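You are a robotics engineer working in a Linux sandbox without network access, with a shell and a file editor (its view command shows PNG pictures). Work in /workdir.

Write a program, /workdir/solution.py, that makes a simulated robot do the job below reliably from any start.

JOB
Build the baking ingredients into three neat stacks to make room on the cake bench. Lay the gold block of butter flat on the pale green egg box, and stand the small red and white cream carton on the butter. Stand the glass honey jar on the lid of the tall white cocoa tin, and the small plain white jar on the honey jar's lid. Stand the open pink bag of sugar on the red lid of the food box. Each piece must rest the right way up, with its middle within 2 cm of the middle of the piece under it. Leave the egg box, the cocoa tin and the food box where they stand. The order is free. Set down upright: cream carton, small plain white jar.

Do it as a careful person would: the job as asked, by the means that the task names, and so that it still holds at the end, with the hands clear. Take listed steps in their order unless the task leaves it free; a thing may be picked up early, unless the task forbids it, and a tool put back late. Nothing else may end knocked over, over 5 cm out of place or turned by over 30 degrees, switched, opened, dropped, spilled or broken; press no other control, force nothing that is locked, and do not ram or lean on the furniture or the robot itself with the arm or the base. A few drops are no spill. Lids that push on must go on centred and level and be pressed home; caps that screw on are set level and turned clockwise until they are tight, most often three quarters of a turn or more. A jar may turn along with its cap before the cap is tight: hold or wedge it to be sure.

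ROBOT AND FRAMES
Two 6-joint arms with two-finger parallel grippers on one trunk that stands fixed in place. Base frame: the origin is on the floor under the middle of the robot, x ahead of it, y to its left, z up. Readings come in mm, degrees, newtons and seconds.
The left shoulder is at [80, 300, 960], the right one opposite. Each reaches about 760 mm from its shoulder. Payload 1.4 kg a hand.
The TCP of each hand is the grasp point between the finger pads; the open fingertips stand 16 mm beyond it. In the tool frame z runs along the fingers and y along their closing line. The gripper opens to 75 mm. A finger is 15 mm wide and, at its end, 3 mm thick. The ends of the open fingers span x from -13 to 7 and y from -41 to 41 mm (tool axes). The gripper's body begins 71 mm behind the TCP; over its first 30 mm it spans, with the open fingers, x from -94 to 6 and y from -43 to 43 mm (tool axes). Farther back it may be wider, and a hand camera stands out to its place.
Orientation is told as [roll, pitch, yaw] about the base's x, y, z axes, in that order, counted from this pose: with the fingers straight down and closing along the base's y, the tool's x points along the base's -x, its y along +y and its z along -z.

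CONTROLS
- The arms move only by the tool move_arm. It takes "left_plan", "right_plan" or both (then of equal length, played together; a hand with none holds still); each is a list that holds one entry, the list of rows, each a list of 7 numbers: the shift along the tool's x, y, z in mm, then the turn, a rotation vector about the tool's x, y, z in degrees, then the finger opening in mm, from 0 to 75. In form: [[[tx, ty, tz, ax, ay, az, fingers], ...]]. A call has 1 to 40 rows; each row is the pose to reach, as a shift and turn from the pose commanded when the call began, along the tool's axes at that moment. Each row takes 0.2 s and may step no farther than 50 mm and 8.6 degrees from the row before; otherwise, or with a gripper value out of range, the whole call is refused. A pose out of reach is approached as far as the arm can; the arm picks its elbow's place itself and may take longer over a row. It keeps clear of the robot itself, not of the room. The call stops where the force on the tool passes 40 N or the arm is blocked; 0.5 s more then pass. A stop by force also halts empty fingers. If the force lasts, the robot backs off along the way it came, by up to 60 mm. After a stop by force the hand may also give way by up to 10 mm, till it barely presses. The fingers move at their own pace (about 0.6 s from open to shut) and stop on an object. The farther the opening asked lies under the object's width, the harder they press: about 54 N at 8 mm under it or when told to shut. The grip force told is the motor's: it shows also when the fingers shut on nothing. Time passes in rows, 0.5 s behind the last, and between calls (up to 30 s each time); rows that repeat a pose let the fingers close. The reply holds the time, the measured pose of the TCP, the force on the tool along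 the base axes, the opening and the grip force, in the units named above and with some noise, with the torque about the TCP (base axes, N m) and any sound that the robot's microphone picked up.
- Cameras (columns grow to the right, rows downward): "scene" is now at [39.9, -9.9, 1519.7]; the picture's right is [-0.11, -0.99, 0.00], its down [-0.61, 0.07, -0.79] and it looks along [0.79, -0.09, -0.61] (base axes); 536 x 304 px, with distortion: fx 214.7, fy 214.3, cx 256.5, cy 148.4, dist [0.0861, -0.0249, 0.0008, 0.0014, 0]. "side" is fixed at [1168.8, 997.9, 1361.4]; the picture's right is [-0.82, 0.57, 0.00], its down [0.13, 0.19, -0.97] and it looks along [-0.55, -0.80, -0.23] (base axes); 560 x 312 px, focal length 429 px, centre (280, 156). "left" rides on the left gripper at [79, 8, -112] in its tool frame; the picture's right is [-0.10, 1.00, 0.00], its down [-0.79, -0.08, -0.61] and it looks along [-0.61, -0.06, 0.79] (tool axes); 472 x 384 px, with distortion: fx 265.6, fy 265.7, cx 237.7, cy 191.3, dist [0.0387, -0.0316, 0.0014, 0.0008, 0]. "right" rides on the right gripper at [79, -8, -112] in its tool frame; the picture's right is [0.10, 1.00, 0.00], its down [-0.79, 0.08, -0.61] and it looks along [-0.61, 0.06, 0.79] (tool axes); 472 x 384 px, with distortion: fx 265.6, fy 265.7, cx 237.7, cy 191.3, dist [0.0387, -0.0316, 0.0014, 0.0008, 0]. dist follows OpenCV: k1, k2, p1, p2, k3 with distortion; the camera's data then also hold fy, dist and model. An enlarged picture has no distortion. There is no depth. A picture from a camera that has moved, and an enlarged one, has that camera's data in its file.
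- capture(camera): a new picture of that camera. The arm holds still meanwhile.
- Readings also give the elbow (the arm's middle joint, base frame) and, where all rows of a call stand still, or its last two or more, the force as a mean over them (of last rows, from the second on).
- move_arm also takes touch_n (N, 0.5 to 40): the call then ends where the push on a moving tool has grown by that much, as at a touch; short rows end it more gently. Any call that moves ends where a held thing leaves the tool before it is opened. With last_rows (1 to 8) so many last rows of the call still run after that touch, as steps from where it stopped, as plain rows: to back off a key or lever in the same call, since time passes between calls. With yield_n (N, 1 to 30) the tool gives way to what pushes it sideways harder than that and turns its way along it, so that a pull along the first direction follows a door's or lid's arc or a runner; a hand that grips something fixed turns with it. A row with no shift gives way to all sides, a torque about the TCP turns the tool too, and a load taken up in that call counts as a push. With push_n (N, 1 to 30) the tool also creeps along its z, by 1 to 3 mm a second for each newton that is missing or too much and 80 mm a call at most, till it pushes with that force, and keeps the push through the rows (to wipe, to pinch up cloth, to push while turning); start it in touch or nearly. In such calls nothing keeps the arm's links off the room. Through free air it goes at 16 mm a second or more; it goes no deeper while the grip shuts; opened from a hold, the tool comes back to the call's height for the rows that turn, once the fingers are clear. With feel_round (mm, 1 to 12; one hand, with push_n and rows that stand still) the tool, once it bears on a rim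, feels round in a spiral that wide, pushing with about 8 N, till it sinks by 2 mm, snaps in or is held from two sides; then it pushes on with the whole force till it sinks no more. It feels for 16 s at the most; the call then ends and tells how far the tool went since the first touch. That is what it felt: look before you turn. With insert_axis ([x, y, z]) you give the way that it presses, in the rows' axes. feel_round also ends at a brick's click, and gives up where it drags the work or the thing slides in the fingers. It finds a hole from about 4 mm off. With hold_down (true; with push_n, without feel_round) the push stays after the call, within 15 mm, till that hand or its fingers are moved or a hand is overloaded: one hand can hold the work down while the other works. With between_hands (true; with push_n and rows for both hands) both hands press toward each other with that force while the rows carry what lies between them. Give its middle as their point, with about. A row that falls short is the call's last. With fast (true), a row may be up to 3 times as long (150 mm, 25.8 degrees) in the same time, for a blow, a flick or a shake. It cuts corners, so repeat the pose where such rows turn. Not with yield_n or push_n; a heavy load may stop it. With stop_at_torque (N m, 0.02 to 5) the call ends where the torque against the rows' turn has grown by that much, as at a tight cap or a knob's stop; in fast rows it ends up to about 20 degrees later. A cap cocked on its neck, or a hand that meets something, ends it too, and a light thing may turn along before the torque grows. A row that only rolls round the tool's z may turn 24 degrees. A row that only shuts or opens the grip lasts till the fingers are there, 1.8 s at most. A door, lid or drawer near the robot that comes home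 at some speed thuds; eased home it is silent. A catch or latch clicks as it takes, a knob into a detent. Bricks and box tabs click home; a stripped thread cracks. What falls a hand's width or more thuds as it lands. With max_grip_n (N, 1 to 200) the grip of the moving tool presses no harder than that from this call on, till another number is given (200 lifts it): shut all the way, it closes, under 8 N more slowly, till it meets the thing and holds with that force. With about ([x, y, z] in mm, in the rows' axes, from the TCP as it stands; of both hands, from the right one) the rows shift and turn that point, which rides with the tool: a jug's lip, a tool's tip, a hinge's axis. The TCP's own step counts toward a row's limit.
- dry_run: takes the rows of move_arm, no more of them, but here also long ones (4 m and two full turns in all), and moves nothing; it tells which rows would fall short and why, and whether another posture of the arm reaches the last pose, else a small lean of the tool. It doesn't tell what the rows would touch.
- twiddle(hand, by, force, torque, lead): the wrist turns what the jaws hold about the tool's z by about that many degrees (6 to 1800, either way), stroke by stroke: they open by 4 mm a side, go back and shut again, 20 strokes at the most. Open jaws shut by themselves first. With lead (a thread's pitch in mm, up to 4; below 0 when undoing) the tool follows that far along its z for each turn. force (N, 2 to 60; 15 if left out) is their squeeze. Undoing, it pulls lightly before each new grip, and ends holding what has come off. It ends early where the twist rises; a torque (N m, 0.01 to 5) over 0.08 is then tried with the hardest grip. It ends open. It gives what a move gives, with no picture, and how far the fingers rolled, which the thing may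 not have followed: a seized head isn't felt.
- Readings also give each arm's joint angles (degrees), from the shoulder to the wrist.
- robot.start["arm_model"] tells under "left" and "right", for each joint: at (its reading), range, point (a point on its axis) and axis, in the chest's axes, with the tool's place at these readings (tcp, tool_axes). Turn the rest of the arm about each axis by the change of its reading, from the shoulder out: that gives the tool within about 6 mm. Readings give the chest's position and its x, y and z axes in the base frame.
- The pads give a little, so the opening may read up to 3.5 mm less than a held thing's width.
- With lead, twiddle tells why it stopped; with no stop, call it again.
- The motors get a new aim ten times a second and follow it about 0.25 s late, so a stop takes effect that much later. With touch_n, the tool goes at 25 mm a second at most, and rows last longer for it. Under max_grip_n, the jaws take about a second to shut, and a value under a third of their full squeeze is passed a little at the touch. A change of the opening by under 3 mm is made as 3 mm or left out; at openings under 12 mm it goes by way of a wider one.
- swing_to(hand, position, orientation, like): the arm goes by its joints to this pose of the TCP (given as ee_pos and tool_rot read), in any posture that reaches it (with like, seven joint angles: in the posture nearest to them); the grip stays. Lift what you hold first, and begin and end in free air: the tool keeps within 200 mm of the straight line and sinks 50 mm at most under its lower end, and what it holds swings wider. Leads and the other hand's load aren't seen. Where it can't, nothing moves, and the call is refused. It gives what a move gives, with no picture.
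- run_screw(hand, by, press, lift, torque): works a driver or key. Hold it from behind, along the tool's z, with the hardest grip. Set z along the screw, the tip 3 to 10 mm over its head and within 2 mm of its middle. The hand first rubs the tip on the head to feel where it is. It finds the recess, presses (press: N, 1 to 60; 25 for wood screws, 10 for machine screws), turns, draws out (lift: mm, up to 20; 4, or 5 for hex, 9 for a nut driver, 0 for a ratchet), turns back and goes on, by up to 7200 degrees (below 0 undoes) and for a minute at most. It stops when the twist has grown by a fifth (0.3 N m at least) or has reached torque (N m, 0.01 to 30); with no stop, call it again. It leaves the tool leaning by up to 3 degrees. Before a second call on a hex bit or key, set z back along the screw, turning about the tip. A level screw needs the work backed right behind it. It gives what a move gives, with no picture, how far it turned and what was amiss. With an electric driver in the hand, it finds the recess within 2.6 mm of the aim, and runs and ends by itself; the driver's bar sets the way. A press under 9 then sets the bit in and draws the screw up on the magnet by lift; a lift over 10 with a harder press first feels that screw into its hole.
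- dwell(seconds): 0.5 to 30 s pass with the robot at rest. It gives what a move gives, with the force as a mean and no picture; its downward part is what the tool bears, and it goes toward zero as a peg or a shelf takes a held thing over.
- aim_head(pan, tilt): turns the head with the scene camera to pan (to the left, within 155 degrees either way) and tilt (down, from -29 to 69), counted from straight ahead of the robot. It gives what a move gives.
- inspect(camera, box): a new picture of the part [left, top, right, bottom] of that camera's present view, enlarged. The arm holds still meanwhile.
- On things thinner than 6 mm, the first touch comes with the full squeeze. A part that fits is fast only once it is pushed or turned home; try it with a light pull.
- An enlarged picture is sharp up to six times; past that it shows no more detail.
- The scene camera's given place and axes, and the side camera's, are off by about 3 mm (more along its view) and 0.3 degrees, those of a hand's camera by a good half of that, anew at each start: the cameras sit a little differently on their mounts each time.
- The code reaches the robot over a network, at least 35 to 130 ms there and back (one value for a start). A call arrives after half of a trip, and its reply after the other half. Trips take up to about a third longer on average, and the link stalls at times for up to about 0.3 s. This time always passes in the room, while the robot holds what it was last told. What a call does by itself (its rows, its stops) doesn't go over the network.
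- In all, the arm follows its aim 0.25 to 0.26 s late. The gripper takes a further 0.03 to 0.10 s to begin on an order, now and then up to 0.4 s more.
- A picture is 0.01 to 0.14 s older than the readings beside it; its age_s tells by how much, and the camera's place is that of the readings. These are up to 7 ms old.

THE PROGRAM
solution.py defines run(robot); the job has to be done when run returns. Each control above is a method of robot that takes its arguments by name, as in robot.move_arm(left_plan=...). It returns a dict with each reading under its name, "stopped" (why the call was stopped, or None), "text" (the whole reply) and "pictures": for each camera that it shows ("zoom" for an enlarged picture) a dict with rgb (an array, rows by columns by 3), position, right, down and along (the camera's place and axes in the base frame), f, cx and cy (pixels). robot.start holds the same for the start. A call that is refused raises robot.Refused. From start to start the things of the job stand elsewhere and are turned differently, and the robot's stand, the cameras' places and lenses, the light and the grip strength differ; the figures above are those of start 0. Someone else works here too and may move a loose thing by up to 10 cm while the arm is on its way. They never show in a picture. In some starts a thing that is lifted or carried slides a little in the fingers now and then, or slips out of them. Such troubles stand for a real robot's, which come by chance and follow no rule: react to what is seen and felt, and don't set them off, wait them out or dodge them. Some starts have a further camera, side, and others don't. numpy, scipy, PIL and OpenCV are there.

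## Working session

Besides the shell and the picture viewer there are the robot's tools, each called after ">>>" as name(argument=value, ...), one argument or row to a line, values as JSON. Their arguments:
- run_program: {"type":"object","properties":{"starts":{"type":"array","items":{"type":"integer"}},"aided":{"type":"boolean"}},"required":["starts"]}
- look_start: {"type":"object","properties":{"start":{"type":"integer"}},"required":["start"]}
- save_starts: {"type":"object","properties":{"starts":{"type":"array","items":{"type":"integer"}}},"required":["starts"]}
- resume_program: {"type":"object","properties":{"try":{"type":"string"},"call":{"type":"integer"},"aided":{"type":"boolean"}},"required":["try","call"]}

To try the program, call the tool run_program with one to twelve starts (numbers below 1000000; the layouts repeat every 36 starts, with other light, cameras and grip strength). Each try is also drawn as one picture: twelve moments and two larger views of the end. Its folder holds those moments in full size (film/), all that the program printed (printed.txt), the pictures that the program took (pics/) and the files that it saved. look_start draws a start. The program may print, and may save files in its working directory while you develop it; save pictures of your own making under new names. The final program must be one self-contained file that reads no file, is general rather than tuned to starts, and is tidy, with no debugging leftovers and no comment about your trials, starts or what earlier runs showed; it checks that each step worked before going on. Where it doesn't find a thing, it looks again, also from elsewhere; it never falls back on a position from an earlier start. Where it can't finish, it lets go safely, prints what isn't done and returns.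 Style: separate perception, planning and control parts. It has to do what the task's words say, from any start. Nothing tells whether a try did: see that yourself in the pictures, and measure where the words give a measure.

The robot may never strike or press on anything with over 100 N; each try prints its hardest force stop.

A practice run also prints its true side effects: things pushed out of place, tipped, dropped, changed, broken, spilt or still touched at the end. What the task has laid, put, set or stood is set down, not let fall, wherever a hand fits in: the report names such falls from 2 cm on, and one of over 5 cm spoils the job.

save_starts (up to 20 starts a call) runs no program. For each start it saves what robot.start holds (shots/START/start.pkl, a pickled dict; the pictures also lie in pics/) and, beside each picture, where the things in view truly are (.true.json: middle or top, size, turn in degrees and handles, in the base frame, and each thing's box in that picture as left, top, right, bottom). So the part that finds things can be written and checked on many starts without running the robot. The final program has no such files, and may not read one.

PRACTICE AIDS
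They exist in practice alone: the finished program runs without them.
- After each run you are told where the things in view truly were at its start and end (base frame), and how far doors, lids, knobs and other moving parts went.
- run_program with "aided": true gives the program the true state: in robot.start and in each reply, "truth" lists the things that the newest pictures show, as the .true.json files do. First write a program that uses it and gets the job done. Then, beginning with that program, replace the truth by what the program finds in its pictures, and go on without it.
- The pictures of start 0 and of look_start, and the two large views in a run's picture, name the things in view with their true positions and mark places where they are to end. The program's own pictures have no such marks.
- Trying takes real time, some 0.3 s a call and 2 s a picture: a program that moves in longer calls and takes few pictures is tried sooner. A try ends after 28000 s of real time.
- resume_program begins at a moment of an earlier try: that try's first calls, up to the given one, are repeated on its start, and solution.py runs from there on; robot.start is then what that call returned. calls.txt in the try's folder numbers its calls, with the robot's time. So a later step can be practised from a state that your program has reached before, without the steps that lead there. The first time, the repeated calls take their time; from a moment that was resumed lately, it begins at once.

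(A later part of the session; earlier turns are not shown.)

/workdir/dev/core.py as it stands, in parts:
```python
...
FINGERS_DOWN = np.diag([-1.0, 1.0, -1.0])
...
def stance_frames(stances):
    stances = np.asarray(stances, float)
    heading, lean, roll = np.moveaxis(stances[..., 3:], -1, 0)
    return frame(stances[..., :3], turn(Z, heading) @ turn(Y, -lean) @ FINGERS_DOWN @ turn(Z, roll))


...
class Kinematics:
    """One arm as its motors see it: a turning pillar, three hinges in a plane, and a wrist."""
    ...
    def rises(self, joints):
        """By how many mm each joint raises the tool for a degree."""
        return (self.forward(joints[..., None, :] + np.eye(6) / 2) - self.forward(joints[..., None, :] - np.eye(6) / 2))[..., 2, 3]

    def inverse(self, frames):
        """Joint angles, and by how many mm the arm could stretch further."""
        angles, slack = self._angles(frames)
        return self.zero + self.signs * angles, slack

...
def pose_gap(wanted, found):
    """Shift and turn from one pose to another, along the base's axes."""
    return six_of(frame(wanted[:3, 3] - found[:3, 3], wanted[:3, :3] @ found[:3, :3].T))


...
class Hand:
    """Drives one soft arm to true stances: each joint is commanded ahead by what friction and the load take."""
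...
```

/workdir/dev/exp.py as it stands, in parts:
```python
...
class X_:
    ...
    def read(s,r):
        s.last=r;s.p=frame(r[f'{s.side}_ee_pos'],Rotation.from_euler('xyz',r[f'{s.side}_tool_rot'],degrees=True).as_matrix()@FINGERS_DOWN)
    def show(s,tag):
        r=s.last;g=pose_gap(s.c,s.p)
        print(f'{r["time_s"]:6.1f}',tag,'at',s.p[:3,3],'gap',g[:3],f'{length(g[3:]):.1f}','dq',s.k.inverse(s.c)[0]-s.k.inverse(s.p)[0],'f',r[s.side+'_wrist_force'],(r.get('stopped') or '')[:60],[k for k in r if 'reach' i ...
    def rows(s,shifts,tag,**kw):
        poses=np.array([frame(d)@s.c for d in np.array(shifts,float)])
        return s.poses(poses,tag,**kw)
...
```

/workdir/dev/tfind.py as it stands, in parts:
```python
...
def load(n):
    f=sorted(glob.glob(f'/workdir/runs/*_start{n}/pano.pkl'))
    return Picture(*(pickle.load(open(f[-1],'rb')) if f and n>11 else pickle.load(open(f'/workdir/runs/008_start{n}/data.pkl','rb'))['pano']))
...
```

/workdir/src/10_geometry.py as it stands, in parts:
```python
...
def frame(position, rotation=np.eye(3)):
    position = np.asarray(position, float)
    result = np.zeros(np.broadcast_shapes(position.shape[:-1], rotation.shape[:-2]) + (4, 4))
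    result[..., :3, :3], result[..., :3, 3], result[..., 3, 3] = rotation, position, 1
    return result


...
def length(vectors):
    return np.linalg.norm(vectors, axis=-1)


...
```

```bash
cd /workdir; grep -n "MOVE\|truth egg\|truth butter\|truth light\|truth honey\|fingers\|Trouble" runs/011_start5/log.txt | cut -c1-170 | sed -n 1,200p | grep -v "sugar" | head -70
```

```text
15:[  29.8 #13]  fingers (0.0,) {'max_grip_n': 50} r at[517.3 -97.3 985.6] err[-0.3 -0.7 -0.6 -0.1  0.  -0.4] dq[-0.1  0.5 -0.5 -0.4  0.2 -0.2] load 0.0 open 59.4 f[-5.4 
28:Trouble: the right arm stopped: stopped in row 16 (right hand): the arm was blocked; the commanded pose is now the measured one.
31:[  45.3 #21]  fingers (75.0,) {} r at[ 655.4  -89.6 1113. ] err[-10.8  -1.9 -28.   -2.2   6.1  -0.1] dq[ 0.2 -0.1  0.8  5.8  0.4  0.1] load 0.0 open 74.4 f[-1.9 -0.5 -
59:[  90.0 #47]  fingers (0.0,) {'max_grip_n': 50} r at[ 652.8  -93.4 1076.9] err[ -5.8  -1.6 -28.9  -1.4   4.1  -0. ] dq[ 0.1 -2.1  5.2  5.7  0.7 -0. ] load 0.0 open 59.
92:[ 116.4 #67]  fingers (75.0,) {} r at[ 665.8  -85.3 1100. ] err[ -4.8  -3.7 -50.   -2.9   8.9  -0.5] dq[ 0.3 -2.7  5.4  4.3 -0.2 -0.2] load 0.0 open 75.0 f[-0.8  0.5 -
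120:[ 163.7 #93]  fingers (0.0,) {'max_grip_n': 50} r at[ 666.3  -87.2 1077.9] err[ -6.3  -1.8 -29.9  -1.3   4.   -0.3] dq[ 0.1 -2.2  5.6  5.1  0.3 -0.4] load 0.0 open 59
125:Trouble: the right arm stopped: stopped in row 6 (right hand): the arm was blocked; the commanded pose is now the measured one.
128:[ 171.3 #97]  fingers (75.0,) {} r at[ 661.9  -88.8 1073.9] err[-1.9 -0.2  4.1  0.   0.3 -0.3] dq[ 0.1 -0.7 -0.   1.   0.5  0. ] load 0.0 open 74.4 f[ 1.8  0.3 -1.4] 
147:[ 206.3 #113]  fingers (0.0,) {'max_grip_n': 50} r at[ 650.9  -75.7 1047.3] err[ 0.1 -0.3  0.7  0.2 -0.3 -0.3] dq[-0.2  0.7 -0.3  0.4 -0.2 -0.1] load 0.0 open 59.4 f[
152:Trouble: the right arm stopped: stopped in row 2 (right hand): the arm was blocked; the commanded pose is now the measured one.
156:[ 214.8 #118]  fingers (75.0,) {} r at[ 652.4  -76.3 1064. ] err[-1.4  0.3 14.   0.6 -1.5 -0.1] dq[ 0.1 -0.9 -0.2 -0.5  0.2 -0.1] load 0.0 open 75.0 f[ 0.7  0.3 -1.5]
158:      truth honey jar: [534.0, -218.0, 958.0] -> [533.0, -224.0, 958.0] foot 910.0 yaw 8.0 tilt 0
162:[ 224.5 #121] MOVE butter:left grip[26.  0. 70.] pick[505.  24. 936.   0.] place[ 635.  135. 1006.   24.] cost 3.4
173:      truth butter: [505.0, 24.0, 930.0] -> [505.0, 26.0, 930.0] foot 910.0 yaw 0.0 tilt 0
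174:[ 241.4 #129]  fingers (0.0,) {'max_grip_n': 30} l at[507.4  22.  938.2] err[-2.4  2.  -2.2  0.4  0.6  0.4] dq[-0.8  0.7 -0.7 -0.4 -0.3 -0.5] load 0.0 open 61.8 f[-2.
176:      truth butter: [505.0, 26.0, 930.0] -> [505.0, 26.0, 945.0] foot 924.0 yaw 0.0 tilt 1
178:      truth butter: [505.0, 26.0, 945.0] -> [502.0, 30.0, 956.0] foot 934.0 yaw 0.0 tilt 1
181:      truth butter: [502.0, 30.0, 956.0] -> [630.0, 137.0, 1027.0] foot 1006.0 yaw 24.0 tilt 2
183:      truth butter: [630.0, 137.0, 1027.0] -> [630.0, 137.0, 1029.0] foot 1007.0 yaw 24.0 tilt 1
185:      truth butter: [630.0, 137.0, 1029.0] -> [634.0, 135.0, 1032.0] foot 1012.0 yaw 24.0 tilt 0
187:      truth butter: [634.0, 135.0, 1032.0] -> [632.0, 136.0, 1030.0] foot 1010.0 yaw 24.0 tilt 1
190:      truth butter: [632.0, 136.0, 1030.0] -> [632.0, 135.0, 1028.0] foot 1007.0 yaw 24.0 tilt 1
193:      truth butter: [632.0, 135.0, 1028.0] -> [631.0, 136.0, 1008.0] foot 987.0 yaw 24.0 tilt 1
196:      truth butter: [631.0, 136.0, 1008.0] -> [632.0, 135.0, 1000.0] foot 980.0 yaw 24.0 tilt 0
199:[ 262.1 #142]  fingers (75.0,) {} l at[ 635.7  134.8 1008. ] err[-0.7  0.2 -5.   0.2  0.6  0.2] dq[-0.5  0.7 -0.7 -0.2 -0.3  0. ] load 0.0 open 74.7 f[-3.2  1.4 -1.5]
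202:[ 272.1 #145] MOVE cream carton:left grip[75.  0. 70.] pick[518. 219. 985.  33.] place[ 633.   135.  1094.5  -18. ] cost 2.5
222:[ 296.5 #162]  fingers (0.0,) {'max_grip_n': 40} l at[518.  218.6 983.7] err[ 0.   0.4  1.3  0.1 -0.4  0.2] dq[-0.6  0.1 -0.5 -0.4  0.5 -0.2] load 0.0 open 55.2 f[ 0.
235:      truth butter: [633.0, 135.0, 1000.0] -> [653.0, 108.0, 1000.0] foot 980.0 yaw 30.0 tilt 0
236:      truth egg box: [635.0, 135.0, 945.0] -> [653.0, 127.0, 945.0] foot 910.0 yaw -89.0 tilt 0
239:      truth butter: [653.0, 108.0, 1000.0] -> [655.0, 103.0, 1000.0] foot 980.0 yaw 33.0 tilt 0
259:[ 325.9 #182]  fingers (75.0,) {} l at[ 632.6  135.4 1095.8] err[ 0.4 -0.4 -4.3  0.1  0.5 -0. ] dq[-0.3 -0.  -0.3  0.5 -0.   0.1] load 0.0 open 75.0 f[1.1 0.4 1.2] 0.
```

```bash
cd /workdir; sed -n 163,172p runs/011_start5/log.txt | cut -c1-190; sed -n 222,262p runs/011_start5/log.txt | cut -c1-190
```

```text
      truth food box: [672.0, -86.0, 940.0] -> [703.0, -23.0, 951.0] foot 901.0 yaw -24.0 tilt 81
[ 232.4 #122]   go 2 42.0 l at[422.6  24.7 961.1] err[ 7.3 -0.7  2.2 -0.4 -0.6  0.1] dq[-0.9  0.7 -0.8 -1.2 -0.5 -0.7] load 0.0 open 75.0 f[-1.7  0.7  0.2]
[ 233.3 #123]   go 1 10.0 l at[427.6  21.6 963.3] err[ 2.2  2.4  0.   0.1 -0.1  0. ] dq[-1.   0.7 -0.6 -1.6 -0.7 -1.1] load 0.0 open 75.0 f[-3.3  2.8 -0.4]
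[ 234.3 #124]   go 1 10.0 l at[430.2  23.8 963.7] err[-0.4  0.2 -0.4 -0.  -0.  -0.1] dq[-1.   0.6 -0.4 -1.8 -0.7 -1.1] load 0.0 open 75.0 f[-2.7  2.8  0.6]
[ 234.3 #124]  settled l at[430.2  23.8 963.7] err[-0.4  0.2 -0.4 -0.  -0.  -0.1] dq[-1.   0.6 -0.4 -1.8 -0.7 -1.1] load 0.0 open 75.0 f[-2.7  2.8  0.6]
[ 235.7 #126]   go 1 10.0 l at[445.7  24.8 957.7] err[-0.8 -0.8  0.2  0.   0.   0. ] dq[-0.8  0.7 -0.6 -1.4 -0.5 -0.9] load 0.0 open 75.0 f[-2.9  2.6  0.5]
[ 235.7 #126]  settled l at[445.7  24.8 957.7] err[-0.8 -0.8  0.2  0.   0.   0. ] dq[-0.8  0.7 -0.6 -1.4 -0.5 -0.9] load 0.0 open 75.0 f[-2.9  2.6  0.5]
[ 238.5 #127]   go 1 10.0 l at[505.   25.2 936.9] err[ 0.  -1.2 -0.9 -0.1  0.2 -0. ] dq[-0.9  0.9 -0.9 -1.2 -0.7 -0.8] load 0.0 open 75.0 f[-2.7  3.   1.4]
[ 239.5 #128]   go 1 10.0 l at[505.8  24.3 935.5] err[-0.8 -0.3  0.5 -0.1  0.1  0.1] dq[-0.8  0.8 -1.  -0.8 -0.6 -0.6] load 0.0 open 75.0 f[-3.2  2.4  0. ]
[ 239.5 #128]  settled l at[505.8  24.3 935.5] err[-0.8 -0.3  0.5 -0.1  0.1  0.1] dq[-0.8  0.8 -1.  -0.8 -0.6 -0.6] load 0.0 open 75.0 f[-3.2  2.4  0. ]
[ 296.5 #162]  fingers (0.0,) {'max_grip_n': 40} l at[518.  218.6 983.7] err[ 0.   0.4  1.3  0.1 -0.4  0.2] dq[-0.6  0.1 -0.5 -0.4  0.5 -0.2] load 0.0 open 55.2 f[ 0.7 -0.3 -0.4] 41.3
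[ 298.5 #163]   go 1 10.0 l at[518.2 219.2 984.7] err[-0.2 -0.2  0.3  0.2 -0.1 -0.2] dq[-0.5 -1.  -1.3 -2.9  1.6 -0.5] load 3.5 open 55.2 f[-3.1  2.1 -3. ]
      truth cream carton: [518.0, 221.0, 977.0] -> [518.0, 221.0, 1000.0] foot 933.0 yaw 124.0 tilt 0
[ 300.3 #164]   go 1 10.0 l at[ 518.6  219.1 1008. ] err[-0.6 -0.1  7.  -0.  -0.5 -0.2] dq[-0.6 -1.7 -1.8 -2.3  1.6 -0.5] load 3.5 open 55.2 f[ 0.   1.2 -5. ]
      truth cream carton: [518.0, 221.0, 1000.0] -> [522.0, 226.0, 977.0] foot 910.0 yaw 124.0 tilt 1
[ 301.3 #165]   go 1 10.0 l at[ 519.   221.  1025.6] err[ -1.   -2.  -10.6   0.4   2.1  -0.7] dq[-0.6 -0.7 -1.9 -1.   0.7 -0.3] load 4.6 open 54.9 f[-0.6 -0.1 -4.2]
[ 302.2 #166]   go 1 10.0 l at[ 518.4  221.2 1026.1] err[ -0.4  -2.2 -11.1   0.3   1.6  -0.8] dq[-0.6  0.1 -1.5 -0.9  0.  -0.5] load 3.0 open 54.9 f[-4.3  2.7 -2.3]
[ 303.2 #167]   go 1 10.0 l at[ 519.4  220.5 1026.2] err[ -1.4  -1.5 -11.2   0.2   1.5  -0.6] dq[-0.4  0.7 -0.7 -0.9 -0.7 -0.4] load 1.3 open 54.9 f[-4.8  3.4 -2.7]
[ 304.2 #168]   go 1 10.0 l at[ 519.6  220.5 1025.6] err[ -1.6  -1.5 -10.6   0.1   1.4  -0.6] dq[-0.5  1.3 -0.  -0.7 -1.4 -0.2] load -0.4 open 54.9 f[-3.7  1.4  2.3]
[ 305.1 #169]   go 1 10.0 l at[ 519.8  220.1 1025.1] err[ -1.8  -1.1 -10.1   0.1   1.4  -0.4] dq[-0.4  1.9  0.6 -0.3 -2.   0.1] load -2.1 open 54.9 f[-2.4  1.1  4.8]
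      truth cream carton: [523.0, 225.0, 977.0] -> [525.0, 224.0, 977.0] foot 910.0 yaw 124.0 tilt 1
[ 306.1 #170]   go 1 10.0 l at[ 521.4  219.3 1024.4] err[-3.4 -0.3 -9.4  0.4  2.  -0.4] dq[-0.4  2.3  0.9  1.2 -2.5  0.4] load -3.6 open 54.9 f[-1.9  0.   6. ]
[ 306.1 #170]  settled l at[ 521.4  219.3 1024.4] err[-3.4 -0.3 -9.4  0.4  2.  -0.4] dq[-0.4  2.3  0.9  1.2 -2.5  0.4] load -3.6 open 54.9 f[-1.9  0.   6. ]
      truth butter: [633.0, 135.0, 1000.0] -> [653.0, 108.0, 1000.0] foot 980.0 yaw 30.0 tilt 0
      truth egg box: [635.0, 135.0, 945.0] -> [653.0, 127.0, 945.0] foot 910.0 yaw -89.0 tilt 0
      truth cream carton: [525.0, 224.0, 977.0] -> [594.0, 152.0, 1015.0] foot 943.0 yaw 73.0 tilt 32
[ 312.3 #171]   go 3 24.0 l at[ 614.6  141.4 1063. ] err[ 18.4  -6.4  61.5  -3.2 -11.1  -1. ] dq[-0.3  0.8 -2.  -6.3 -1.6 -0.3] load -3.6 open 54.6 f[-10.7   3.   -3.9]
      truth butter: [653.0, 108.0, 1000.0] -> [655.0, 103.0, 1000.0] foot 980.0 yaw 33.0 tilt 0
      truth cream carton: [594.0, 152.0, 1015.0] -> [623.0, 139.0, 1063.0] foot 991.0 yaw 71.0 tilt 29
[ 313.4 #172]   go 1 10.0 l at[ 638.9  129.7 1112. ] err[-5.9  5.3 12.5  0.2 -0.3  1. ] dq[-0.4 -0.7 -2.6 -5.3 -0.7 -0.3] load 2.6 open 54.6 f[-10.    2.4  -6.3]
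      truth cream carton: [623.0, 139.0, 1063.0] -> [625.0, 139.0, 1069.0] foot 997.0 yaw 71.0 tilt 28
[ 314.4 #173]   go 1 10.0 l at[ 639.4  130.9 1118.5] err[-6.4  4.1  6.   0.4  0.6  0.9] dq[-0.4 -1.8 -2.7 -3.3  0.  -0.2] load 3.7 open 54.6 f[-0.9  0.7 -7.5]
      truth cream carton: [625.0, 139.0, 1069.0] -> [620.0, 142.0, 1081.0] foot 1009.0 yaw 72.0 tilt 27
[ 315.4 #174]   go 1 10.0 l at[ 634.6  134.9 1130.4] err[-1.6  0.1 -5.9  0.2  1.2 -0. ] dq[-0.5 -1.6 -2.7 -2.3 -0.  -0.1] load 4.3 open 54.6 f[ 2.1 -1.  -4.4]
      truth cream carton: [620.0, 142.0, 1081.0] -> [616.0, 143.0, 1077.0] foot 1005.0 yaw 72.0 tilt 29
[ 316.4 #175]   go 1 10.0 l at[ 631.8  135.7 1126.4] err[ 1.2 -0.7 -1.9 -0.1 -0.1 -0. ] dq[-0.4 -1.5 -2.5 -2.9 -0.  -0. ] load 3.7 open 54.6 f[-1.7  0.7 -6.3]
[ 317.3 #176]   go 1 10.0 l at[ 631.9  135.6 1126.2] err[ 1.1 -0.6 -1.7 -0.1 -0.  -0. ] dq[-0.4 -1.3 -2.4 -3.3  0.1  0.1] load 3.6 open 54.6 f[ 1.5 -0.6 -2.7]
[ 318.3 #177]   go 1 10.0 l at[ 631.9  135.6 1126.2] err[ 1.1 -0.6 -1.7 -0.1 -0.  -0. ] dq[-0.4 -1.1 -2.1 -3.7  0.1  0.2] load 3.4 open 54.6 f[ 0.1  0.  -3.8]
[ 318.3 #177]  settled l at[ 631.9  135.6 1126.2] err[ 1.1 -0.6 -1.7 -0.1 -0.  -0. ] dq[-0.4 -1.1 -2.1 -3.7  0.1  0.2] load 3.4 open 54.6 f[ 0.1  0.  -3.8]
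      truth cream carton: [616.0, 143.0, 1077.0] -> [618.0, 143.0, 1054.0] foot 982.0 yaw 72.0 tilt 29
[ 319.9 #178]   go 1 10.0 l at[ 634.5  134.9 1102.5] err[-1.5  0.1  2.  -0.2 -0.4 -0. ] dq[-0.4 -1.9 -1.5 -4.   0.1  0.2] load 3.4 open 54.6 f[ 6.8 -0.7 -0.2]
      truth cream carton: [618.0, 143.0, 1054.0] -> [617.0, 143.0, 1057.0] foot 985.0 yaw 72.0 tilt 29
[ 320.8 #179]   go 1 10.0 l at[ 632.8  135.3 1105.7] err[ 0.2 -0.3 -1.2 -0.1 -0.  -0. ] dq[-0.4 -1.9 -1.2 -4.3  0.   0.1] load 3.6 open 54.6 f[ 6.5 -1.2  0.3]
[ 320.8 #179]  settled l at[ 632.8  135.3 1105.7] err[ 0.2 -0.3 -1.2 -0.1 -0.  -0. ] dq[-0.4 -1.9 -1.2 -4.3  0.   0.1] load 3.6 open 54.6 f[ 6.5 -1.2  0.3]
      truth cream carton: [617.0, 143.0, 1057.0] -> [618.0, 143.0, 1049.0] foot 976.0 yaw 72.0 tilt 28
[ 322.4 #180]   go 1 5.0 l at[ 633.5  135.2 1097.4] err[-0.5 -0.2 -5.9  0.1  0.5 -0. ] dq[-0.4 -1.8 -0.7 -4.3  0.1  0.1] load 3.6 open 54.6 f[ 7.1 -1.1  1.1]
[ 324.4 #181]   go 1 10.0 l at[ 632.8  135.4 1096. ] err[ 0.2 -0.4 -4.5  0.1  0.5 -0. ] dq[-0.4 -0.1 -0.2  0.4 -0.1  0.1] load 0.0 open 54.6 f[0.2 0.1 0.2]
[ 325.9 #182]  fingers (75.0,) {} l at[ 632.6  135.4 1095.8] err[ 0.4 -0.4 -4.3  0.1  0.5 -0. ] dq[-0.3 -0.  -0.3  0.5 -0.   0.1] load 0.0 open 75.0 f[1.1 0.4 1.2] 0.1
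[ 329.1 #183]   go 1 10.0 l at[ 562.8  156.4 1120.2] err[-1.3  1.8 -1.3  0.   0.2 -0.3] dq[-0.6 -0.7  0.1  0.3 -0.4 -0.1] load 0.0 open 75.0 f[ 4.7 -1.3  1.7]
[ 336.3 #184]   go 1 42.0 l at[ 128.1  518.3 1032.9] err[ 1.9  1.7 -2.9 -0.7 -0.2 -0.1] dq[-0.4  0.5 -0.4  0.  -0.5  0.1] load 0.0 open 75.0 f[-1.6 -2.2 -2.9]
[ 336.3 #184] END cpu 46.761349255
```

```bash
cd /workdir; cat > solution.py <<'E'
import sys; sys.path.insert(0,'/workdir/dev')
from exp import *
def run(robot):
    x=X_(robot,1,'011_start1',57)
    x.rows([[0,0,25*i] for i in range(1,7)],'up')
    c1=frame([175,0,-15])@x.c
    def reset():
        r=robot.swing_to(hand='right',position=c1[:3,3].round(2).tolist(),orientation=Rotation.from_matrix(c1[:3,:3]@FINGERS_DOWN).as_euler('xyz',degrees=True).round(2).tolist());x.read(r);x.c=c1
    def t(tag,rows,**kw):
        reset()
        if x.rows([[0,0,10],[0,0,20]],'      pre'): return
        x.rows(rows,tag,**kw)
    z=lambda *a:[[0,0,v] for v in a]
    ease=lambda n:(lambda s:s*s*(3-2*s))(np.arange(1,n+1)[:,None]/n)
    t('a -1',z(-1));t('b +1',z(1));t('c',z(-30,-30,0,0,0,0,-1));t('d',z(-30,-30,-30,-25));t('e',z(-30,-30,-30)+[[-10,0,-30]])
    t('f ease side',ease(8)*[0,-100,0]);t('g lin side',np.arange(1,6)[:,None]*[0,-20,0]);t('h',np.r_[ease(6)*[0,0,-30],ease(6)*[0,0,30]-[0,0,30]]);t('i',z(*[0]*8))
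    t('k -5',z(-5));t('l -8',z(-8));t('m',z(-30,-30,-30,-18));t('n side5',[[0,5,0]]);t('o side15',[[0,15,0]]);t('p',z(-30,-30,-30,-30,-30)+[[0,-30,-30]])
E
```

```text
(no output)
```

>>> resume_program(
  try="011_start1",
  call=57,
)

```text
start 1: the program ran to its end; ended at 152 s after 40 calls; force stops 0; side effects: sugar bag is still touched; picture: runs/017_start1/film.png
truly, at the start (base frame, mm): butter pack middle [494.0, 47.0, 930.0], turned 0.0 degrees; egg box middle [538.0, 161.0, 945.0], turned -176.0 degrees; light cream carton middle [452.0, 273.0, 976.0], turned -109.0 degrees; honey jar middle [424.0, -159.0, 958.0], turned -133.0 degrees; lid middle [573.0, -355.0, 1030.0], turned 156.0 degrees; small jar middle [480.0, -280.0, 943.0], turned -90.0 degrees; lid middle [424.0, -159.0, 1002.0], turned -133.0 degrees; bag of sugar middle [442.0, -57.0, 979.0], turned 0.0 degrees; lid middle [610.0, -40.0, 969.0], turned -90.0 degrees; jar lid middle [480.0, -280.0, 973.0], turned -90.0 degrees; lid middle [452.0, 273.0, 1041.0], turned -109.0 degrees; cocoa tin middle [573.0, -355.0, 973.0], turned 156.0 degrees; top tool unit drawer middle [612.0, -285.0, 780.0], slid to 0.0 (shut 0.0, open 475.0); second tool unit drawer middle [612.0, -285.0, 636.0], slid to 0.0 (shut 0.0, open 475.0); left tin cupboard door middle [414.0, 464.0, 511.0], turned to 0.0 degrees (shut 0.0, open 108.0); food box middle [610.0, -40.0, 940.0], turned -90.0 degrees
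truly, at the end (base frame, mm): butter pack middle [494.0, 47.0, 930.0], turned 0.0 degrees; egg box middle [538.0, 161.0, 945.0], turned -176.0 degrees; light cream carton middle [452.0, 273.0, 976.0], turned -109.0 degrees; honey jar middle [574.0, -354.0, 1087.0], turned -165.0 degrees; lid middle [573.0, -355.0, 1030.0], turned 155.0 degrees; small jar middle [480.0, -280.0, 943.0], turned -90.0 degrees; lid middle [574.0, -354.0, 1132.0], turned -165.0 degrees; bag of sugar middle [616.0, -44.0, 1053.0], turned 2.0 degrees; lid middle [629.0, -41.0, 969.0], turned -92.0 degrees; food box middle [629.0, -41.0, 940.0], turned -92.0 degrees; jar lid middle [480.0, -280.0, 973.0], turned -90.0 degrees; baseball cake middle [785.0, 215.0, 1028.0], turned -65.0 degrees; turntable plate middle [785.0, 215.0, 977.0], turned to 0.0 degrees (shut 0.0, open 360.0); cocoa tin middle [573.0, -355.0, 973.0], turned 155.0 degrees; cake turntable middle [785.0, 215.0, 939.0], turned -90.0 degrees; lid middle [452.0, 273.0, 1041.0], turned -109.0 degrees
truly, parts that move: top tool unit drawer slides from 0 (shut) to 475 (open) mm: 0 at the start, 0 to 0 on the way, 0 at the end; second tool unit drawer slides from 0 (shut) to 475 (open) mm: 0 at the start, 0 to 0 on the way, 0 at the end; left tin cupboard door turns from 0 (shut) to 108 (open) degrees: 0 at the start, 0 to 0 on the way, 0 at the end; turntable plate turns from 0 (shut) to 360 (open) degrees: 0 at the start, 0 to 0 on the way, 0 at the end
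0.2  -3.9  -4.5 -10.3   1.4  -0.1] f [-9.3, -6.4, -15.9]  
 124.2 f ease side at [ 619.1 -150.2 1065.8] gap [  7.4  -0.4 193. ] 34.1 dq [ -0.2  -7.6  -4.1 -22.1   0.5   0.7] f [0.2, 0.8, -7.6] stopped in row 8 (right hand): the arm was blocked; the comm 
 126.1       pre at [ 630.9  -41.  1154.8] gap [ -4.4  -9.6 104. ] 17.6 dq [ -0.2  -3.   -4.1 -10.5   1.4  -0.3] f [-12.3, -7.2, -17.7]  
 128.2 g lin side at [ 618.1 -151.8 1065.9] gap [  8.4   1.2 192.9] 34.0 dq [ -0.1  -7.3  -4.7 -21.8   0.4   0.7] f [-0.8, 1.2, -7.1] stopped in row 5 (right hand): the arm was blocked; the comm 
 130.1       pre at [ 631.6  -41.4 1154.2] gap [ -5.1  -9.2 104.6] 17.7 dq [ -0.2  -3.2  -3.9 -10.6   1.3  -0.2] f [-11.1, -5.5, -14.7]  
 133.1 h at [ 632.2  -41.9 1152.5] gap [ -5.7  -8.7 106.3] 17.8 dq [ -0.1  -3.4  -3.9 -10.6   1.2  -0.3] f [-7.9, -4.5, -13.8]  
 135.7       pre at [ 621.4  -45.1 1064.5] gap [  5.1  -5.5 194.3] 33.3 dq [ -0.2  -6.7  -6.6 -20.1   2.2  -0.3] f [-6.5, -0.8, -0.7] stopped in row 2 (right hand): the arm was blocked; the comm 
 137.5       pre at [ 633.9  -40.7 1146.4] gap [ -7.4  -9.9 112.4] 18.5 dq [ -0.1  -4.1  -3.4 -11.2   1.2  -0.4] f [-4.5, -3.7, -13.1]  
 138.8 k -5 at [ 621.8  -45.8 1063.6] gap [  4.7  -4.8 190.2] 33.2 dq [ -0.2  -7.3  -4.6 -21.5   1.7  -0.5] f [1.7, 2.4, -6.7] stopped in row 1 (right hand): the arm was blocked; the comm 
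 141.2       pre at [ 625.1  -42.6 1062.5] gap [  1.4  -8.  196.3] 32.6 dq [ -0.2  -7.4  -6.3 -19.1   2.1  -0.4] f [0.1, 0.6, -6.0] stopped in row 2 (right hand): the arm was blocked; the comm 
 143.3       pre at [ 632.9  -40.8 1146. ] gap [ -6.4  -9.8 112.8] 18.5 dq [ -0.2  -3.7  -4.3 -10.5   1.2  -0.1] f [-14.3, -9.2, -17.1]  
 144.7 m at [ 632.3  -41.7 1118.6] gap [ -5.8  -8.9 122.2] 19.5 dq [ -0.2  -4.6  -4.2 -10.8   1.1  -0.2] f [-9.3, -6.4, -15.7]  
 146.4       pre at [ 632.1  -43.4 1154.8] gap [ -5.6  -7.2 104. ] 17.3 dq [ -0.   -3.   -4.4 -10.    1.   -0.2] f [-10.8, -6.7, -15.6]  
 147.2 n side5 at [ 632.9  -40.9 1150.2] gap [ -6.4  -4.7 108.6] 18.1 dq [  0.2  -3.1  -4.7 -10.5   1.1  -0.2] f [-8.8, -5.8, -14.6]  
 149.6       pre at [ 622.5  -46.4 1064. ] gap [  4.   -4.2 194.8] 33.4 dq [ -0.1  -6.9  -6.4 -20.    1.7  -0.1] f [0.2, 1.9, -9.3] stopped in row 2 (right hand): the arm was blocked; the comm 
 152.0       pre at [ 623.4  -43.8 1062.7] gap [  3.1  -6.8 196.1] 33.2 dq [ -0.2  -7.2  -6.2 -19.9   2.2  -0.4] f [0.4, 1.2, -8.1] stopped in row 2 (right hand): the arm was blocked; the comm
```

```bash
cd /workdir; cut -c1-190 runs/017_start1/printed.txt
```

```text
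 104.8 up at [ 458.2  -42.4 1169.5] gap [-6.7 -8.2 84.3] 16.1 dq [ 0.3 -3.3 -3.7 -9.5  1.4 -0.7] f [-3.2, -5.6, -15.9]  
 107.0       pre at [ 632.9  -49.9 1157.5] gap [ -6.4  -0.7 101.3] 17.6 dq [  0.4  -2.8  -4.2 -10.3   0.5   0.6] f [-9.5, -5.8, -15.9]  
 107.8 a -1 at [ 632.8  -49.8 1157.8] gap [ -6.3  -0.8 100. ] 17.6 dq [  0.3  -2.9  -3.8 -10.6   0.5   0.5] f [-6.9, -4.6, -13.0]  
 109.7       pre at [ 633.3  -49.2 1158.6] gap [ -6.8  -1.4 100.2] 17.5 dq [  0.3  -3.   -3.7 -10.5   0.6   0.5] f [-11.3, -7.0, -15.3]  
 110.5 b +1 at [ 633.3  -49.  1155.2] gap [ -6.8  -1.6 104.6] 18.2 dq [  0.3  -3.2  -3.8 -10.9   0.5   0.5] f [-8.3, -5.5, -13.8]  
 112.3       pre at [ 633.6  -48.6 1154.2] gap [ -7.1  -2.  104.6] 18.0 dq [  0.3  -3.2  -4.  -10.6   0.6   0.6] f [-5.8, -5.1, -13.5]  
 114.8 c at [ 622.6  -52.8 1070.4] gap [  3.9   2.2 187.4] 33.5 dq [  0.3  -6.4  -5.7 -21.    1.6   0.7] f [0.6, 0.5, -8.6] stopped in row 7 (right hand): the arm was blocked; the comm 
 117.2       pre at [ 626.6  -47.2 1064.8] gap [ -0.1  -3.4 194. ] 32.7 dq [  0.3  -7.3  -6.  -19.4   2.2   0. ] f [0.3, -0.1, -8.0] stopped in row 2 (right hand): the arm was blocked; the c
 119.6       pre at [ 624.6  -47.6 1064.7] gap [  1.9  -3.  194.1] 33.1 dq [  0.2  -7.   -6.2 -19.9   2.3  -0.1] f [-0.3, 0.8, -8.2] stopped in row 2 (right hand): the arm was blocked; the c
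 121.5       pre at [ 635.   -43.1 1143.1] gap [ -8.5  -7.5 115.7] 18.7 dq [  0.2  -3.9  -4.5 -10.3   1.4  -0.1] f [-9.3, -6.4, -15.9]  
 124.2 f ease side at [ 619.1 -150.2 1065.8] gap [  7.4  -0.4 193. ] 34.1 dq [ -0.2  -7.6  -4.1 -22.1   0.5   0.7] f [0.2, 0.8, -7.6] stopped in row 8 (right hand): the arm was blocked; the 
 126.1       pre at [ 630.9  -41.  1154.8] gap [ -4.4  -9.6 104. ] 17.6 dq [ -0.2  -3.   -4.1 -10.5   1.4  -0.3] f [-12.3, -7.2, -17.7]  
 128.2 g lin side at [ 618.1 -151.8 1065.9] gap [  8.4   1.2 192.9] 34.0 dq [ -0.1  -7.3  -4.7 -21.8   0.4   0.7] f [-0.8, 1.2, -7.1] stopped in row 5 (right hand): the arm was blocked; the 
 130.1       pre at [ 631.6  -41.4 1154.2] gap [ -5.1  -9.2 104.6] 17.7 dq [ -0.2  -3.2  -3.9 -10.6   1.3  -0.2] f [-11.1, -5.5, -14.7]  
 133.1 h at [ 632.2  -41.9 1152.5] gap [ -5.7  -8.7 106.3] 17.8 dq [ -0.1  -3.4  -3.9 -10.6   1.2  -0.3] f [-7.9, -4.5, -13.8]  
 135.7       pre at [ 621.4  -45.1 1064.5] gap [  5.1  -5.5 194.3] 33.3 dq [ -0.2  -6.7  -6.6 -20.1   2.2  -0.3] f [-6.5, -0.8, -0.7] stopped in row 2 (right hand): the arm was blocked; the 
 137.5       pre at [ 633.9  -40.7 1146.4] gap [ -7.4  -9.9 112.4] 18.5 dq [ -0.1  -4.1  -3.4 -11.2   1.2  -0.4] f [-4.5, -3.7, -13.1]  
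 138.8 k -5 at [ 621.8  -45.8 1063.6] gap [  4.7  -4.8 190.2] 33.2 dq [ -0.2  -7.3  -4.6 -21.5   1.7  -0.5] f [1.7, 2.4, -6.7] stopped in row 1 (right hand): the arm was blocked; the comm 
 141.2       pre at [ 625.1  -42.6 1062.5] gap [  1.4  -8.  196.3] 32.6 dq [ -0.2  -7.4  -6.3 -19.1   2.1  -0.4] f [0.1, 0.6, -6.0] stopped in row 2 (right hand): the arm was blocked; the co
 143.3       pre at [ 632.9  -40.8 1146. ] gap [ -6.4  -9.8 112.8] 18.5 dq [ -0.2  -3.7  -4.3 -10.5   1.2  -0.1] f [-14.3, -9.2, -17.1]  
 144.7 m at [ 632.3  -41.7 1118.6] gap [ -5.8  -8.9 122.2] 19.5 dq [ -0.2  -4.6  -4.2 -10.8   1.1  -0.2] f [-9.3, -6.4, -15.7]  
 146.4       pre at [ 632.1  -43.4 1154.8] gap [ -5.6  -7.2 104. ] 17.3 dq [ -0.   -3.   -4.4 -10.    1.   -0.2] f [-10.8, -6.7, -15.6]  
 147.2 n side5 at [ 632.9  -40.9 1150.2] gap [ -6.4  -4.7 108.6] 18.1 dq [  0.2  -3.1  -4.7 -10.5   1.1  -0.2] f [-8.8, -5.8, -14.6]  
 149.6       pre at [ 622.5  -46.4 1064. ] gap [  4.   -4.2 194.8] 33.4 dq [ -0.1  -6.9  -6.4 -20.    1.7  -0.1] f [0.2, 1.9, -9.3] stopped in row 2 (right hand): the arm was blocked; the co
 152.0       pre at [ 623.4  -43.8 1062.7] gap [  3.1  -6.8 196.1] 33.2 dq [ -0.2  -7.2  -6.2 -19.9   2.2  -0.4] f [0.4, 1.2, -8.1] stopped in row 2 (right hand): the arm was blocked; the co
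```

```bash
cd /workdir; cat dev/tplan.py; cat dev/mkmodels.py; cat > tmp/a.py <<'E'
import sys,pickle,re; sys.path.insert(0,'/workdir/dev')
from core import *
np.set_printoptions(linewidth=220,suppress=True,precision=1)
st=pickle.load(open(f'shots/1/start.pkl','rb'))
chest=frame(st["chest position"], np.array(st["chest axes"]).T);k=Kinematics(st['arm_model']['right'],chest);print(k.links,k.pillar,k.shoulder)
for s in ([640,-40,1186,0,85,0],[619,-42,1176,0,85,0],[612,-44,1170,0,85,0],[555,-43,1160,0,85,0],[710,-40,1053,24,85,0],[710,-40,1103,24,85,0],[710,10,1103,24,85,0],[710,10,1103,24,90,0],[710,10,1103,24,70,0],[710,10,1103,24,60,0],[710,10,1053,24,50,0]):
    q,sl=k.inverse(stance_frames(s));r=k.rises(q);print(s,q,sl.round(),'rises',r,'mm/N',(Hand.GIVE*r*r).sum().round(1))
E
python3 tmp/a.py; grep -h "left the tool" -B12 runs/010_start*/log.txt | cut -c1-200 | head -40
```

```text
from util import *
def setup(n):
    st,T=shot(n);chest=frame(st['chest position'],np.array(st['chest axes']).T)
    return Planner({s:ArmModel(Kinematics(st['arm_model'][s],chest)) for s in SIDES}),Bench(np.array([T[FOOD_BOX].xy[0]-235,0]),T)
def say(m): return f'{m.piece.kind.name[:3]}:{m.side[0]} h{m.grip[0]:.0f} b{m.grip[1]:.0f} L{m.grip[2]:.0f} {m.pick[3]:.0f}>{m.place[3]:.0f} c{m.cost:.1f}'
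if __name__=='__main__':
  for n in map(int,sys.argv[1:]):
    P,B=setup(n);t=time.time();S=P.sequence(B)
    print(n,len(S),' | '.join(map(say,S)),'%.1fs'%(time.time()-t),flush=True)
from tcal import *
out={}
for n in range(12):
    st,T=shot(n);d={}
    for side in SIDES:
        cal,_=calibrate(n,side,(),True);d[side]=cal.errors;print(n,side,len(cal.fixes),cal.errors[[0,1,2,3,4,5,12,13,14]].round(1),flush=True)
    out[n]=dict(errors=d,things={k.name:t.pose for k,t in T.items()})
pickle.dump(out,open('/workdir/tmp/models.pkl','wb'))
[264.  252.3  73.9] [  59.9 -300.2] [960.  20.]
[640, -40, 1186, 0, 85, 0] [ 31.9  37.5  47.3  11.1 121.7   3.1] 22.0 rises [  0.  -10.6  -7.8  -3.7   0.2   0. ] mm/N 11.6
[619, -42, 1176, 0, 85, 0] [ 33.   30.5  60.8   4.6 122.9   3.2] 43.0 rises [  0.  -10.3  -8.   -3.7   0.2   0. ] mm/N 11.3
[612, -44, 1170, 0, 85, 0] [ 33.3  28.2  65.7   2.1 123.1   3.3] 52.0 rises [  0.  -10.2  -8.   -3.6   0.2   0. ] mm/N 11.2
[555, -43, 1160, 0, 85, 0] [ 37.7  16.6  84.1  -4.4 127.5   3.9] 94.0 rises [ 0.  -9.2 -7.9 -3.5  0.2  0. ] mm/N 10.2
[710, -40, 1053, 24, 85, 0] [ 21.2  47.2  61.6 -13.7  87.2  -0.2] 44.0 rises [  0.  -11.9  -8.5  -4.1  -0.    0. ] mm/N 14.3
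[710, -40, 1103, 24, 85, 0] [21.2 47.4 49.8 -2.2 87.2 -0.2] 25.0 rises [  0.  -11.9  -8.5  -4.1  -0.    0. ] mm/N 14.3
[710, 10, 1103, 24, 85, 0] [25.9 56.6 32.8  5.6 91.9  0.2] 7.0 rises [  0.  -12.2  -8.4  -4.1   0.    0. ] mm/N 14.6
[710, 10, 1103, 24, 90, 0] [26.  52.4 45.5 -7.9 92.   0. ] 20.0 rises [  0.  -12.2  -8.6  -4.2  -0.    0. ] mm/N 14.9
[710, 10, 1103, 24, 70, 0] [25.9 61.5 13.7 34.8 91.8  0.6] -41.0 rises [  0.  -11.6  -7.5  -3.7   0.    0. ] mm/N 12.3
[710, 10, 1103, 24, 60, 0] [25.8 59.7 13.7 46.6 91.6  0.9] -80.0 rises [  0.  -11.   -7.   -3.2   0.    0. ] mm/N 10.5
[710, 10, 1053, 24, 50, 0] [25.7 62.7 13.7 53.6 91.3  1.1] -97.0 rises [  0.  -10.7  -6.6  -2.7   0.    0. ] mm/N 8.9
      truth honey jar: [528.0, -219.0, 960.0] -> [522.0, -220.0, 960.0] foot 909.0 yaw 8.0 tilt 5
[ 298.6 #216]   go 1 10.0 r at[ 523.2 -221.4 1006.8] err[ 6.7  0.1 24.2  0.7 -4.5 -0.1] lag[-2.1  1.9 16.8  0.7 -4.2  0.1] open 57.6 f[ 1.1  0.  -7.7]
      truth honey jar: [522.0, -220.0, 960.0] -> [527.0, -219.0, 967.0] foot 917.0 yaw 8.0 tilt 3
[ 299.6 #217]   go 1 10.0 r at[ 526.6 -221.2 1013.6] err[ 3.3 -0.  17.4  0.4 -2.8 -0. ] lag[ 4.6  2.1 35.   1.4 -8.7 -0.1] open 57.6 f[ 0.8 -1.2 -7.5]
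      truth honey jar: [527.0, -219.0, 967.0] -> [529.0, -218.0, 970.0] foot 920.0 yaw 8.0 tilt 3
[ 300.5 #218]   go 1 10.0 r at[ 528.5 -220.8 1016.9] err[ 1.4 -0.5 14.1  0.1 -2.1  0.1] lag[ 7.9  2.1 35.   1.8 -9.  -0.1] open 57.6 f[-2.5 -0.6 -5.5]
[ 301.5 #219]   go 1 10.0 r at[ 529.  -220.6 1017.7] err[ 0.8 -0.6 13.3  0.  -2.   0.1] lag[ 9.2  1.6 35.   1.9 -9.  -0. ] open 57.6 f[-3.  -1.2 -6.5]
[ 302.4 #220]   go 1 10.0 r at[ 529.5 -220.8 1018.7] err[ 0.3 -0.4 12.3  0.  -1.8  0. ] lag[10.1  1.  35.   1.9 -9.   0.1] open 57.6 f[-3.  -0.1 -6.6]
[ 303.4 #221]   go 1 10.0 r at[ 529.5 -221.3 1018.9] err[ 0.4  0.1 12.1 -0.  -1.8  0. ] lag[10.4  0.6 35.   1.9 -9.   0.1] open 57.6 f[-3.8  0.3 -6.3]
[ 303.4 #221]  settled r at[ 529.5 -221.3 1018.9] err[ 0.4  0.1 12.1 -0.  -1.8  0. ] lag[10.4  0.6 35.   1.9 -9.   0.1] open 57.6 f[-3.8  0.3 -6.3]
      truth honey jar: [530.0, -219.0, 972.0] -> [565.0, -307.0, 944.0] foot 902.0 yaw 27.0 tilt 90
      truth small jar: [530.0, -330.0, 943.0] -> [513.0, -340.0, 943.0] foot 910.0 yaw -89.0 tilt 0
      ! stopped stopped in row 8 (right hand): the held thing left the tool; the commanded pose is now the measured one
Trouble: the right arm stopped: stopped in row 8 (right hand): the held thing left the tool; the commanded pose is now the measured one.
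```

```bash
cd /workdir; grep -h "! stopped.*blocked" -B5 -A3 runs/010_start*/log.txt | grep -v Trouble | cut -c1-200 | head -70; grep -l blocked runs/00*/printed.txt
```

```text
[ 218.0 #146]   go 1 10.0 r at[436.1 -63.6 987.5] err[-0.5  2.1 22.5  1.3 -0.2  0.6] lag[ 7.  8. 35.  9. -9. -1.] open 60.1 f[-0.3 -0.7 -6.5]
[ 219.0 #147]   go 1 10.0 r at[435.9 -61.8 988. ] err[-0.3  0.3 22.   1.3  0.   0.1] lag[ 6.5 10.1 35.   9.  -9.  -0.4] open 60.1 f[ 0.8  0.7 -8.2]
[ 219.0 #147]  settled r at[435.9 -61.8 988. ] err[-0.3  0.3 22.   1.3  0.   0.1] lag[ 6.5 10.1 35.   9.  -9.  -0.4] open 60.1 f[ 0.8  0.7 -8.2]
      truth bag of sugar: [441.0, -62.0, 983.0] -> [594.0, -40.0, 982.0] foot 910.0 yaw 24.0 tilt 4
      truth food box: [610.0, -40.0, 940.0] -> [696.0, -36.0, 940.0] foot 910.0 yaw -79.0 tilt 0
      ! stopped stopped in row 17 (right hand): the arm was blocked; the commanded pose is now the measured one
      truth bag of sugar: [594.0, -40.0, 982.0] -> [594.0, -36.0, 979.0] foot 910.0 yaw 23.0 tilt 0
[ 226.6 #151]  fingers (75.0,) {} r at[590.1 -37.7 986.4] err[ 13.2  -4.2  91.6   1.1 -10.1   0.9] lag[0. 0. 0. 0. 0. 0.] open 74.8 f[-0.5 -0.1  0.8] 0.1
--
[ 263.5 #179]   go 1 10.0 r at[569.4 -40.6 991.1] err[ 1.3 -2.5 28.9  0.7 -3.3 -0.6] lag[  0.   -2.5 -12.   -1.7   2.    0.4] open 60.1 f[ 1.5  1.9 -3.4]
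      truth bag of sugar: [593.0, -36.0, 979.0] -> [588.0, -39.0, 980.0] foot 910.0 yaw 21.0 tilt 1
[ 264.5 #180]   go 1 10.0 r at[564.7 -43.5 993.1] err[ 6.1  0.4 26.9  1.6 -4.4 -0.6] lag[ 1.4 -5.  16.9 -0.9 -1.3 -0.3] open 60.1 f[ 5.   2.6 -6. ]
[ 265.5 #181]   go 1 10.0 r at[564.7 -44.2 993.7] err[ 6.   1.1 26.3  1.7 -3.5 -0.7] lag[ 7.4 -4.7 35.   0.6 -5.6 -0.9] open 60.1 f[ 5.5  4.2 -5.1]
      truth bag of sugar: [588.0, -39.0, 980.0] -> [589.0, -42.0, 979.0] foot 910.0 yaw 20.0 tilt 0
      ! stopped stopped in row 2 (right hand): the arm was blocked; the commanded pose is now the measured one
[ 268.6 #183]  fingers (75.0,) {} r at[565.7 -45.8 990.6] err[ 5.1  2.6 29.4  1.2 -2.3 -0.1] lag[0. 0. 0. 0. 0. 0.] open 75.0 f[ 0.1 -0.6  0.4] 0.1
[ 270.6 #184]   go 1 10.0 r at[ 538.1  -56.9 1028.9] err[-4.1  2.   1.5  0.7  0.1  0.1] lag[0. 0. 0. 0. 0. 0.] open 75.0 f[4.1 1.3 0.4]
--
[ 314.5 #221]  settled r at[564.9 -50.9 992.4] err[ 0.1 -0.  27.6  0.1 -1.   0.4] lag[18.2  6.3 35.   6.6 -9.  -0.9] open 59.9 f[-5.7 -3.  -4.7]
      truth bag of sugar: [587.0, -47.0, 979.0] -> [693.0, -38.0, 989.0] foot 913.0 yaw 25.0 tilt 8
      truth food box: [696.0, -36.0, 940.0] -> [784.0, -11.0, 940.0] foot 910.0 yaw -66.0 tilt 0
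[ 319.8 #224]   go 3 24.0 r at[ 673.   -43.3 1006.5] err[ 0.  -2.5 81.5  1.2 -8.1  1.2] lag[18.2  6.3 35.   6.6 -9.  -0.9] open 59.9 f[-13.2  -5.3 -12.7]
      truth bag of sugar: [693.0, -38.0, 989.0] -> [690.0, -40.0, 982.0] foot 910.0 yaw 24.0 tilt 3
      ! stopped stopped in row 2 (right hand): the arm was blocked; the commanded pose is now the measured one
      truth bag of sugar: [690.0, -40.0, 982.0] -> [687.0, -40.0, 979.0] foot 910.0 yaw 25.0 tilt 0
[ 322.9 #226]  fingers (75.0,) {} r at[ 671.8  -43.2 1001.9] err[ 1.2 -2.6 86.1  1.3 -8.9  0.1] lag[0. 0. 0. 0. 0. 0.] open 74.8 f[3.7 2.  0.9] 0.1
--
[ 196.6 #134]   go 1 10.0 r at[510.6 -99.3 982.1] err[ 1.4  1.  27.9 -0.1 -2.2  0.5] lag[20.   7.  35.   7.  -9.  -1.7] open 59.7 f[-4.7 -1.5 -5.6]
[ 197.6 #135]   go 1 10.0 r at[510.6 -99.2 982.1] err[ 1.4  0.9 27.9 -0.2 -2.2  0.5] lag[20.   8.  35.   6.9 -9.  -1.2] open 59.7 f[-3.7 -1.7 -5.3]
[ 197.6 #135]  settled r at[510.6 -99.2 982.1] err[ 1.4  0.9 27.9 -0.2 -2.2  0.5] lag[20.   8.  35.   6.9 -9.  -1.2] open 59.7 f[-3.7 -1.7 -5.3]
      truth bag of sugar: [525.0, -99.0, 979.0] -> [648.0, -91.0, 982.0] foot 910.0 yaw 16.0 tilt 3
      truth food box: [660.0, -90.0, 940.0] -> [750.0, -84.0, 940.0] foot 910.0 yaw -74.0 tilt 0
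      ! stopped stopped in row 16 (right hand): the arm was blocked; the commanded pose is now the measured one
      truth bag of sugar: [648.0, -91.0, 982.0] -> [646.0, -90.0, 979.0] foot 910.0 yaw 17.0 tilt 0
      ! right hand out of reach, approached as far as the arm can row 1 (row 1: the arm can't take that pose from this posture; short by 0.0 mm and 3.0 degrees)
```

```bash
cd /workdir; cat > solution.py <<'E'
import sys; sys.path.insert(0,'/workdir/dev')
from exp import *
def run(robot):
    x=X_(robot,1,'011_start1',26)
    x.rows([[0,-15*i,25*i] for i in range(1,9)],'up');c0=x.c
    def t(tag,rows):
        g=pose_gap(x.c,x.p)
        if x.rows(rows,tag):
            r=robot.swing_to(hand='right',position=x.c[:3,3].round(2).tolist(),orientation=Rotation.from_matrix(x.c[:3,:3]@FINGERS_DOWN).as_euler('xyz',degrees=True).round(2).tolist());x.read(r);x.show('   swing')
        else: print('        =>',f'{length(pose_gap(x.c,x.p)[:3]):.0f} {length(np.array(x.last["right_wrist_force"])):.1f}')
    for i in range(7):
        t('out',[[18,0,0],[35,0,0]]);t('down',[[0,0,-10],[0,0,-20]]);t('in',[[-4,0,0]]);t('still',[[4,0,0]]);t('up',[[0,0,7],[0,0,14]])
E
```

```text
(no output)
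```

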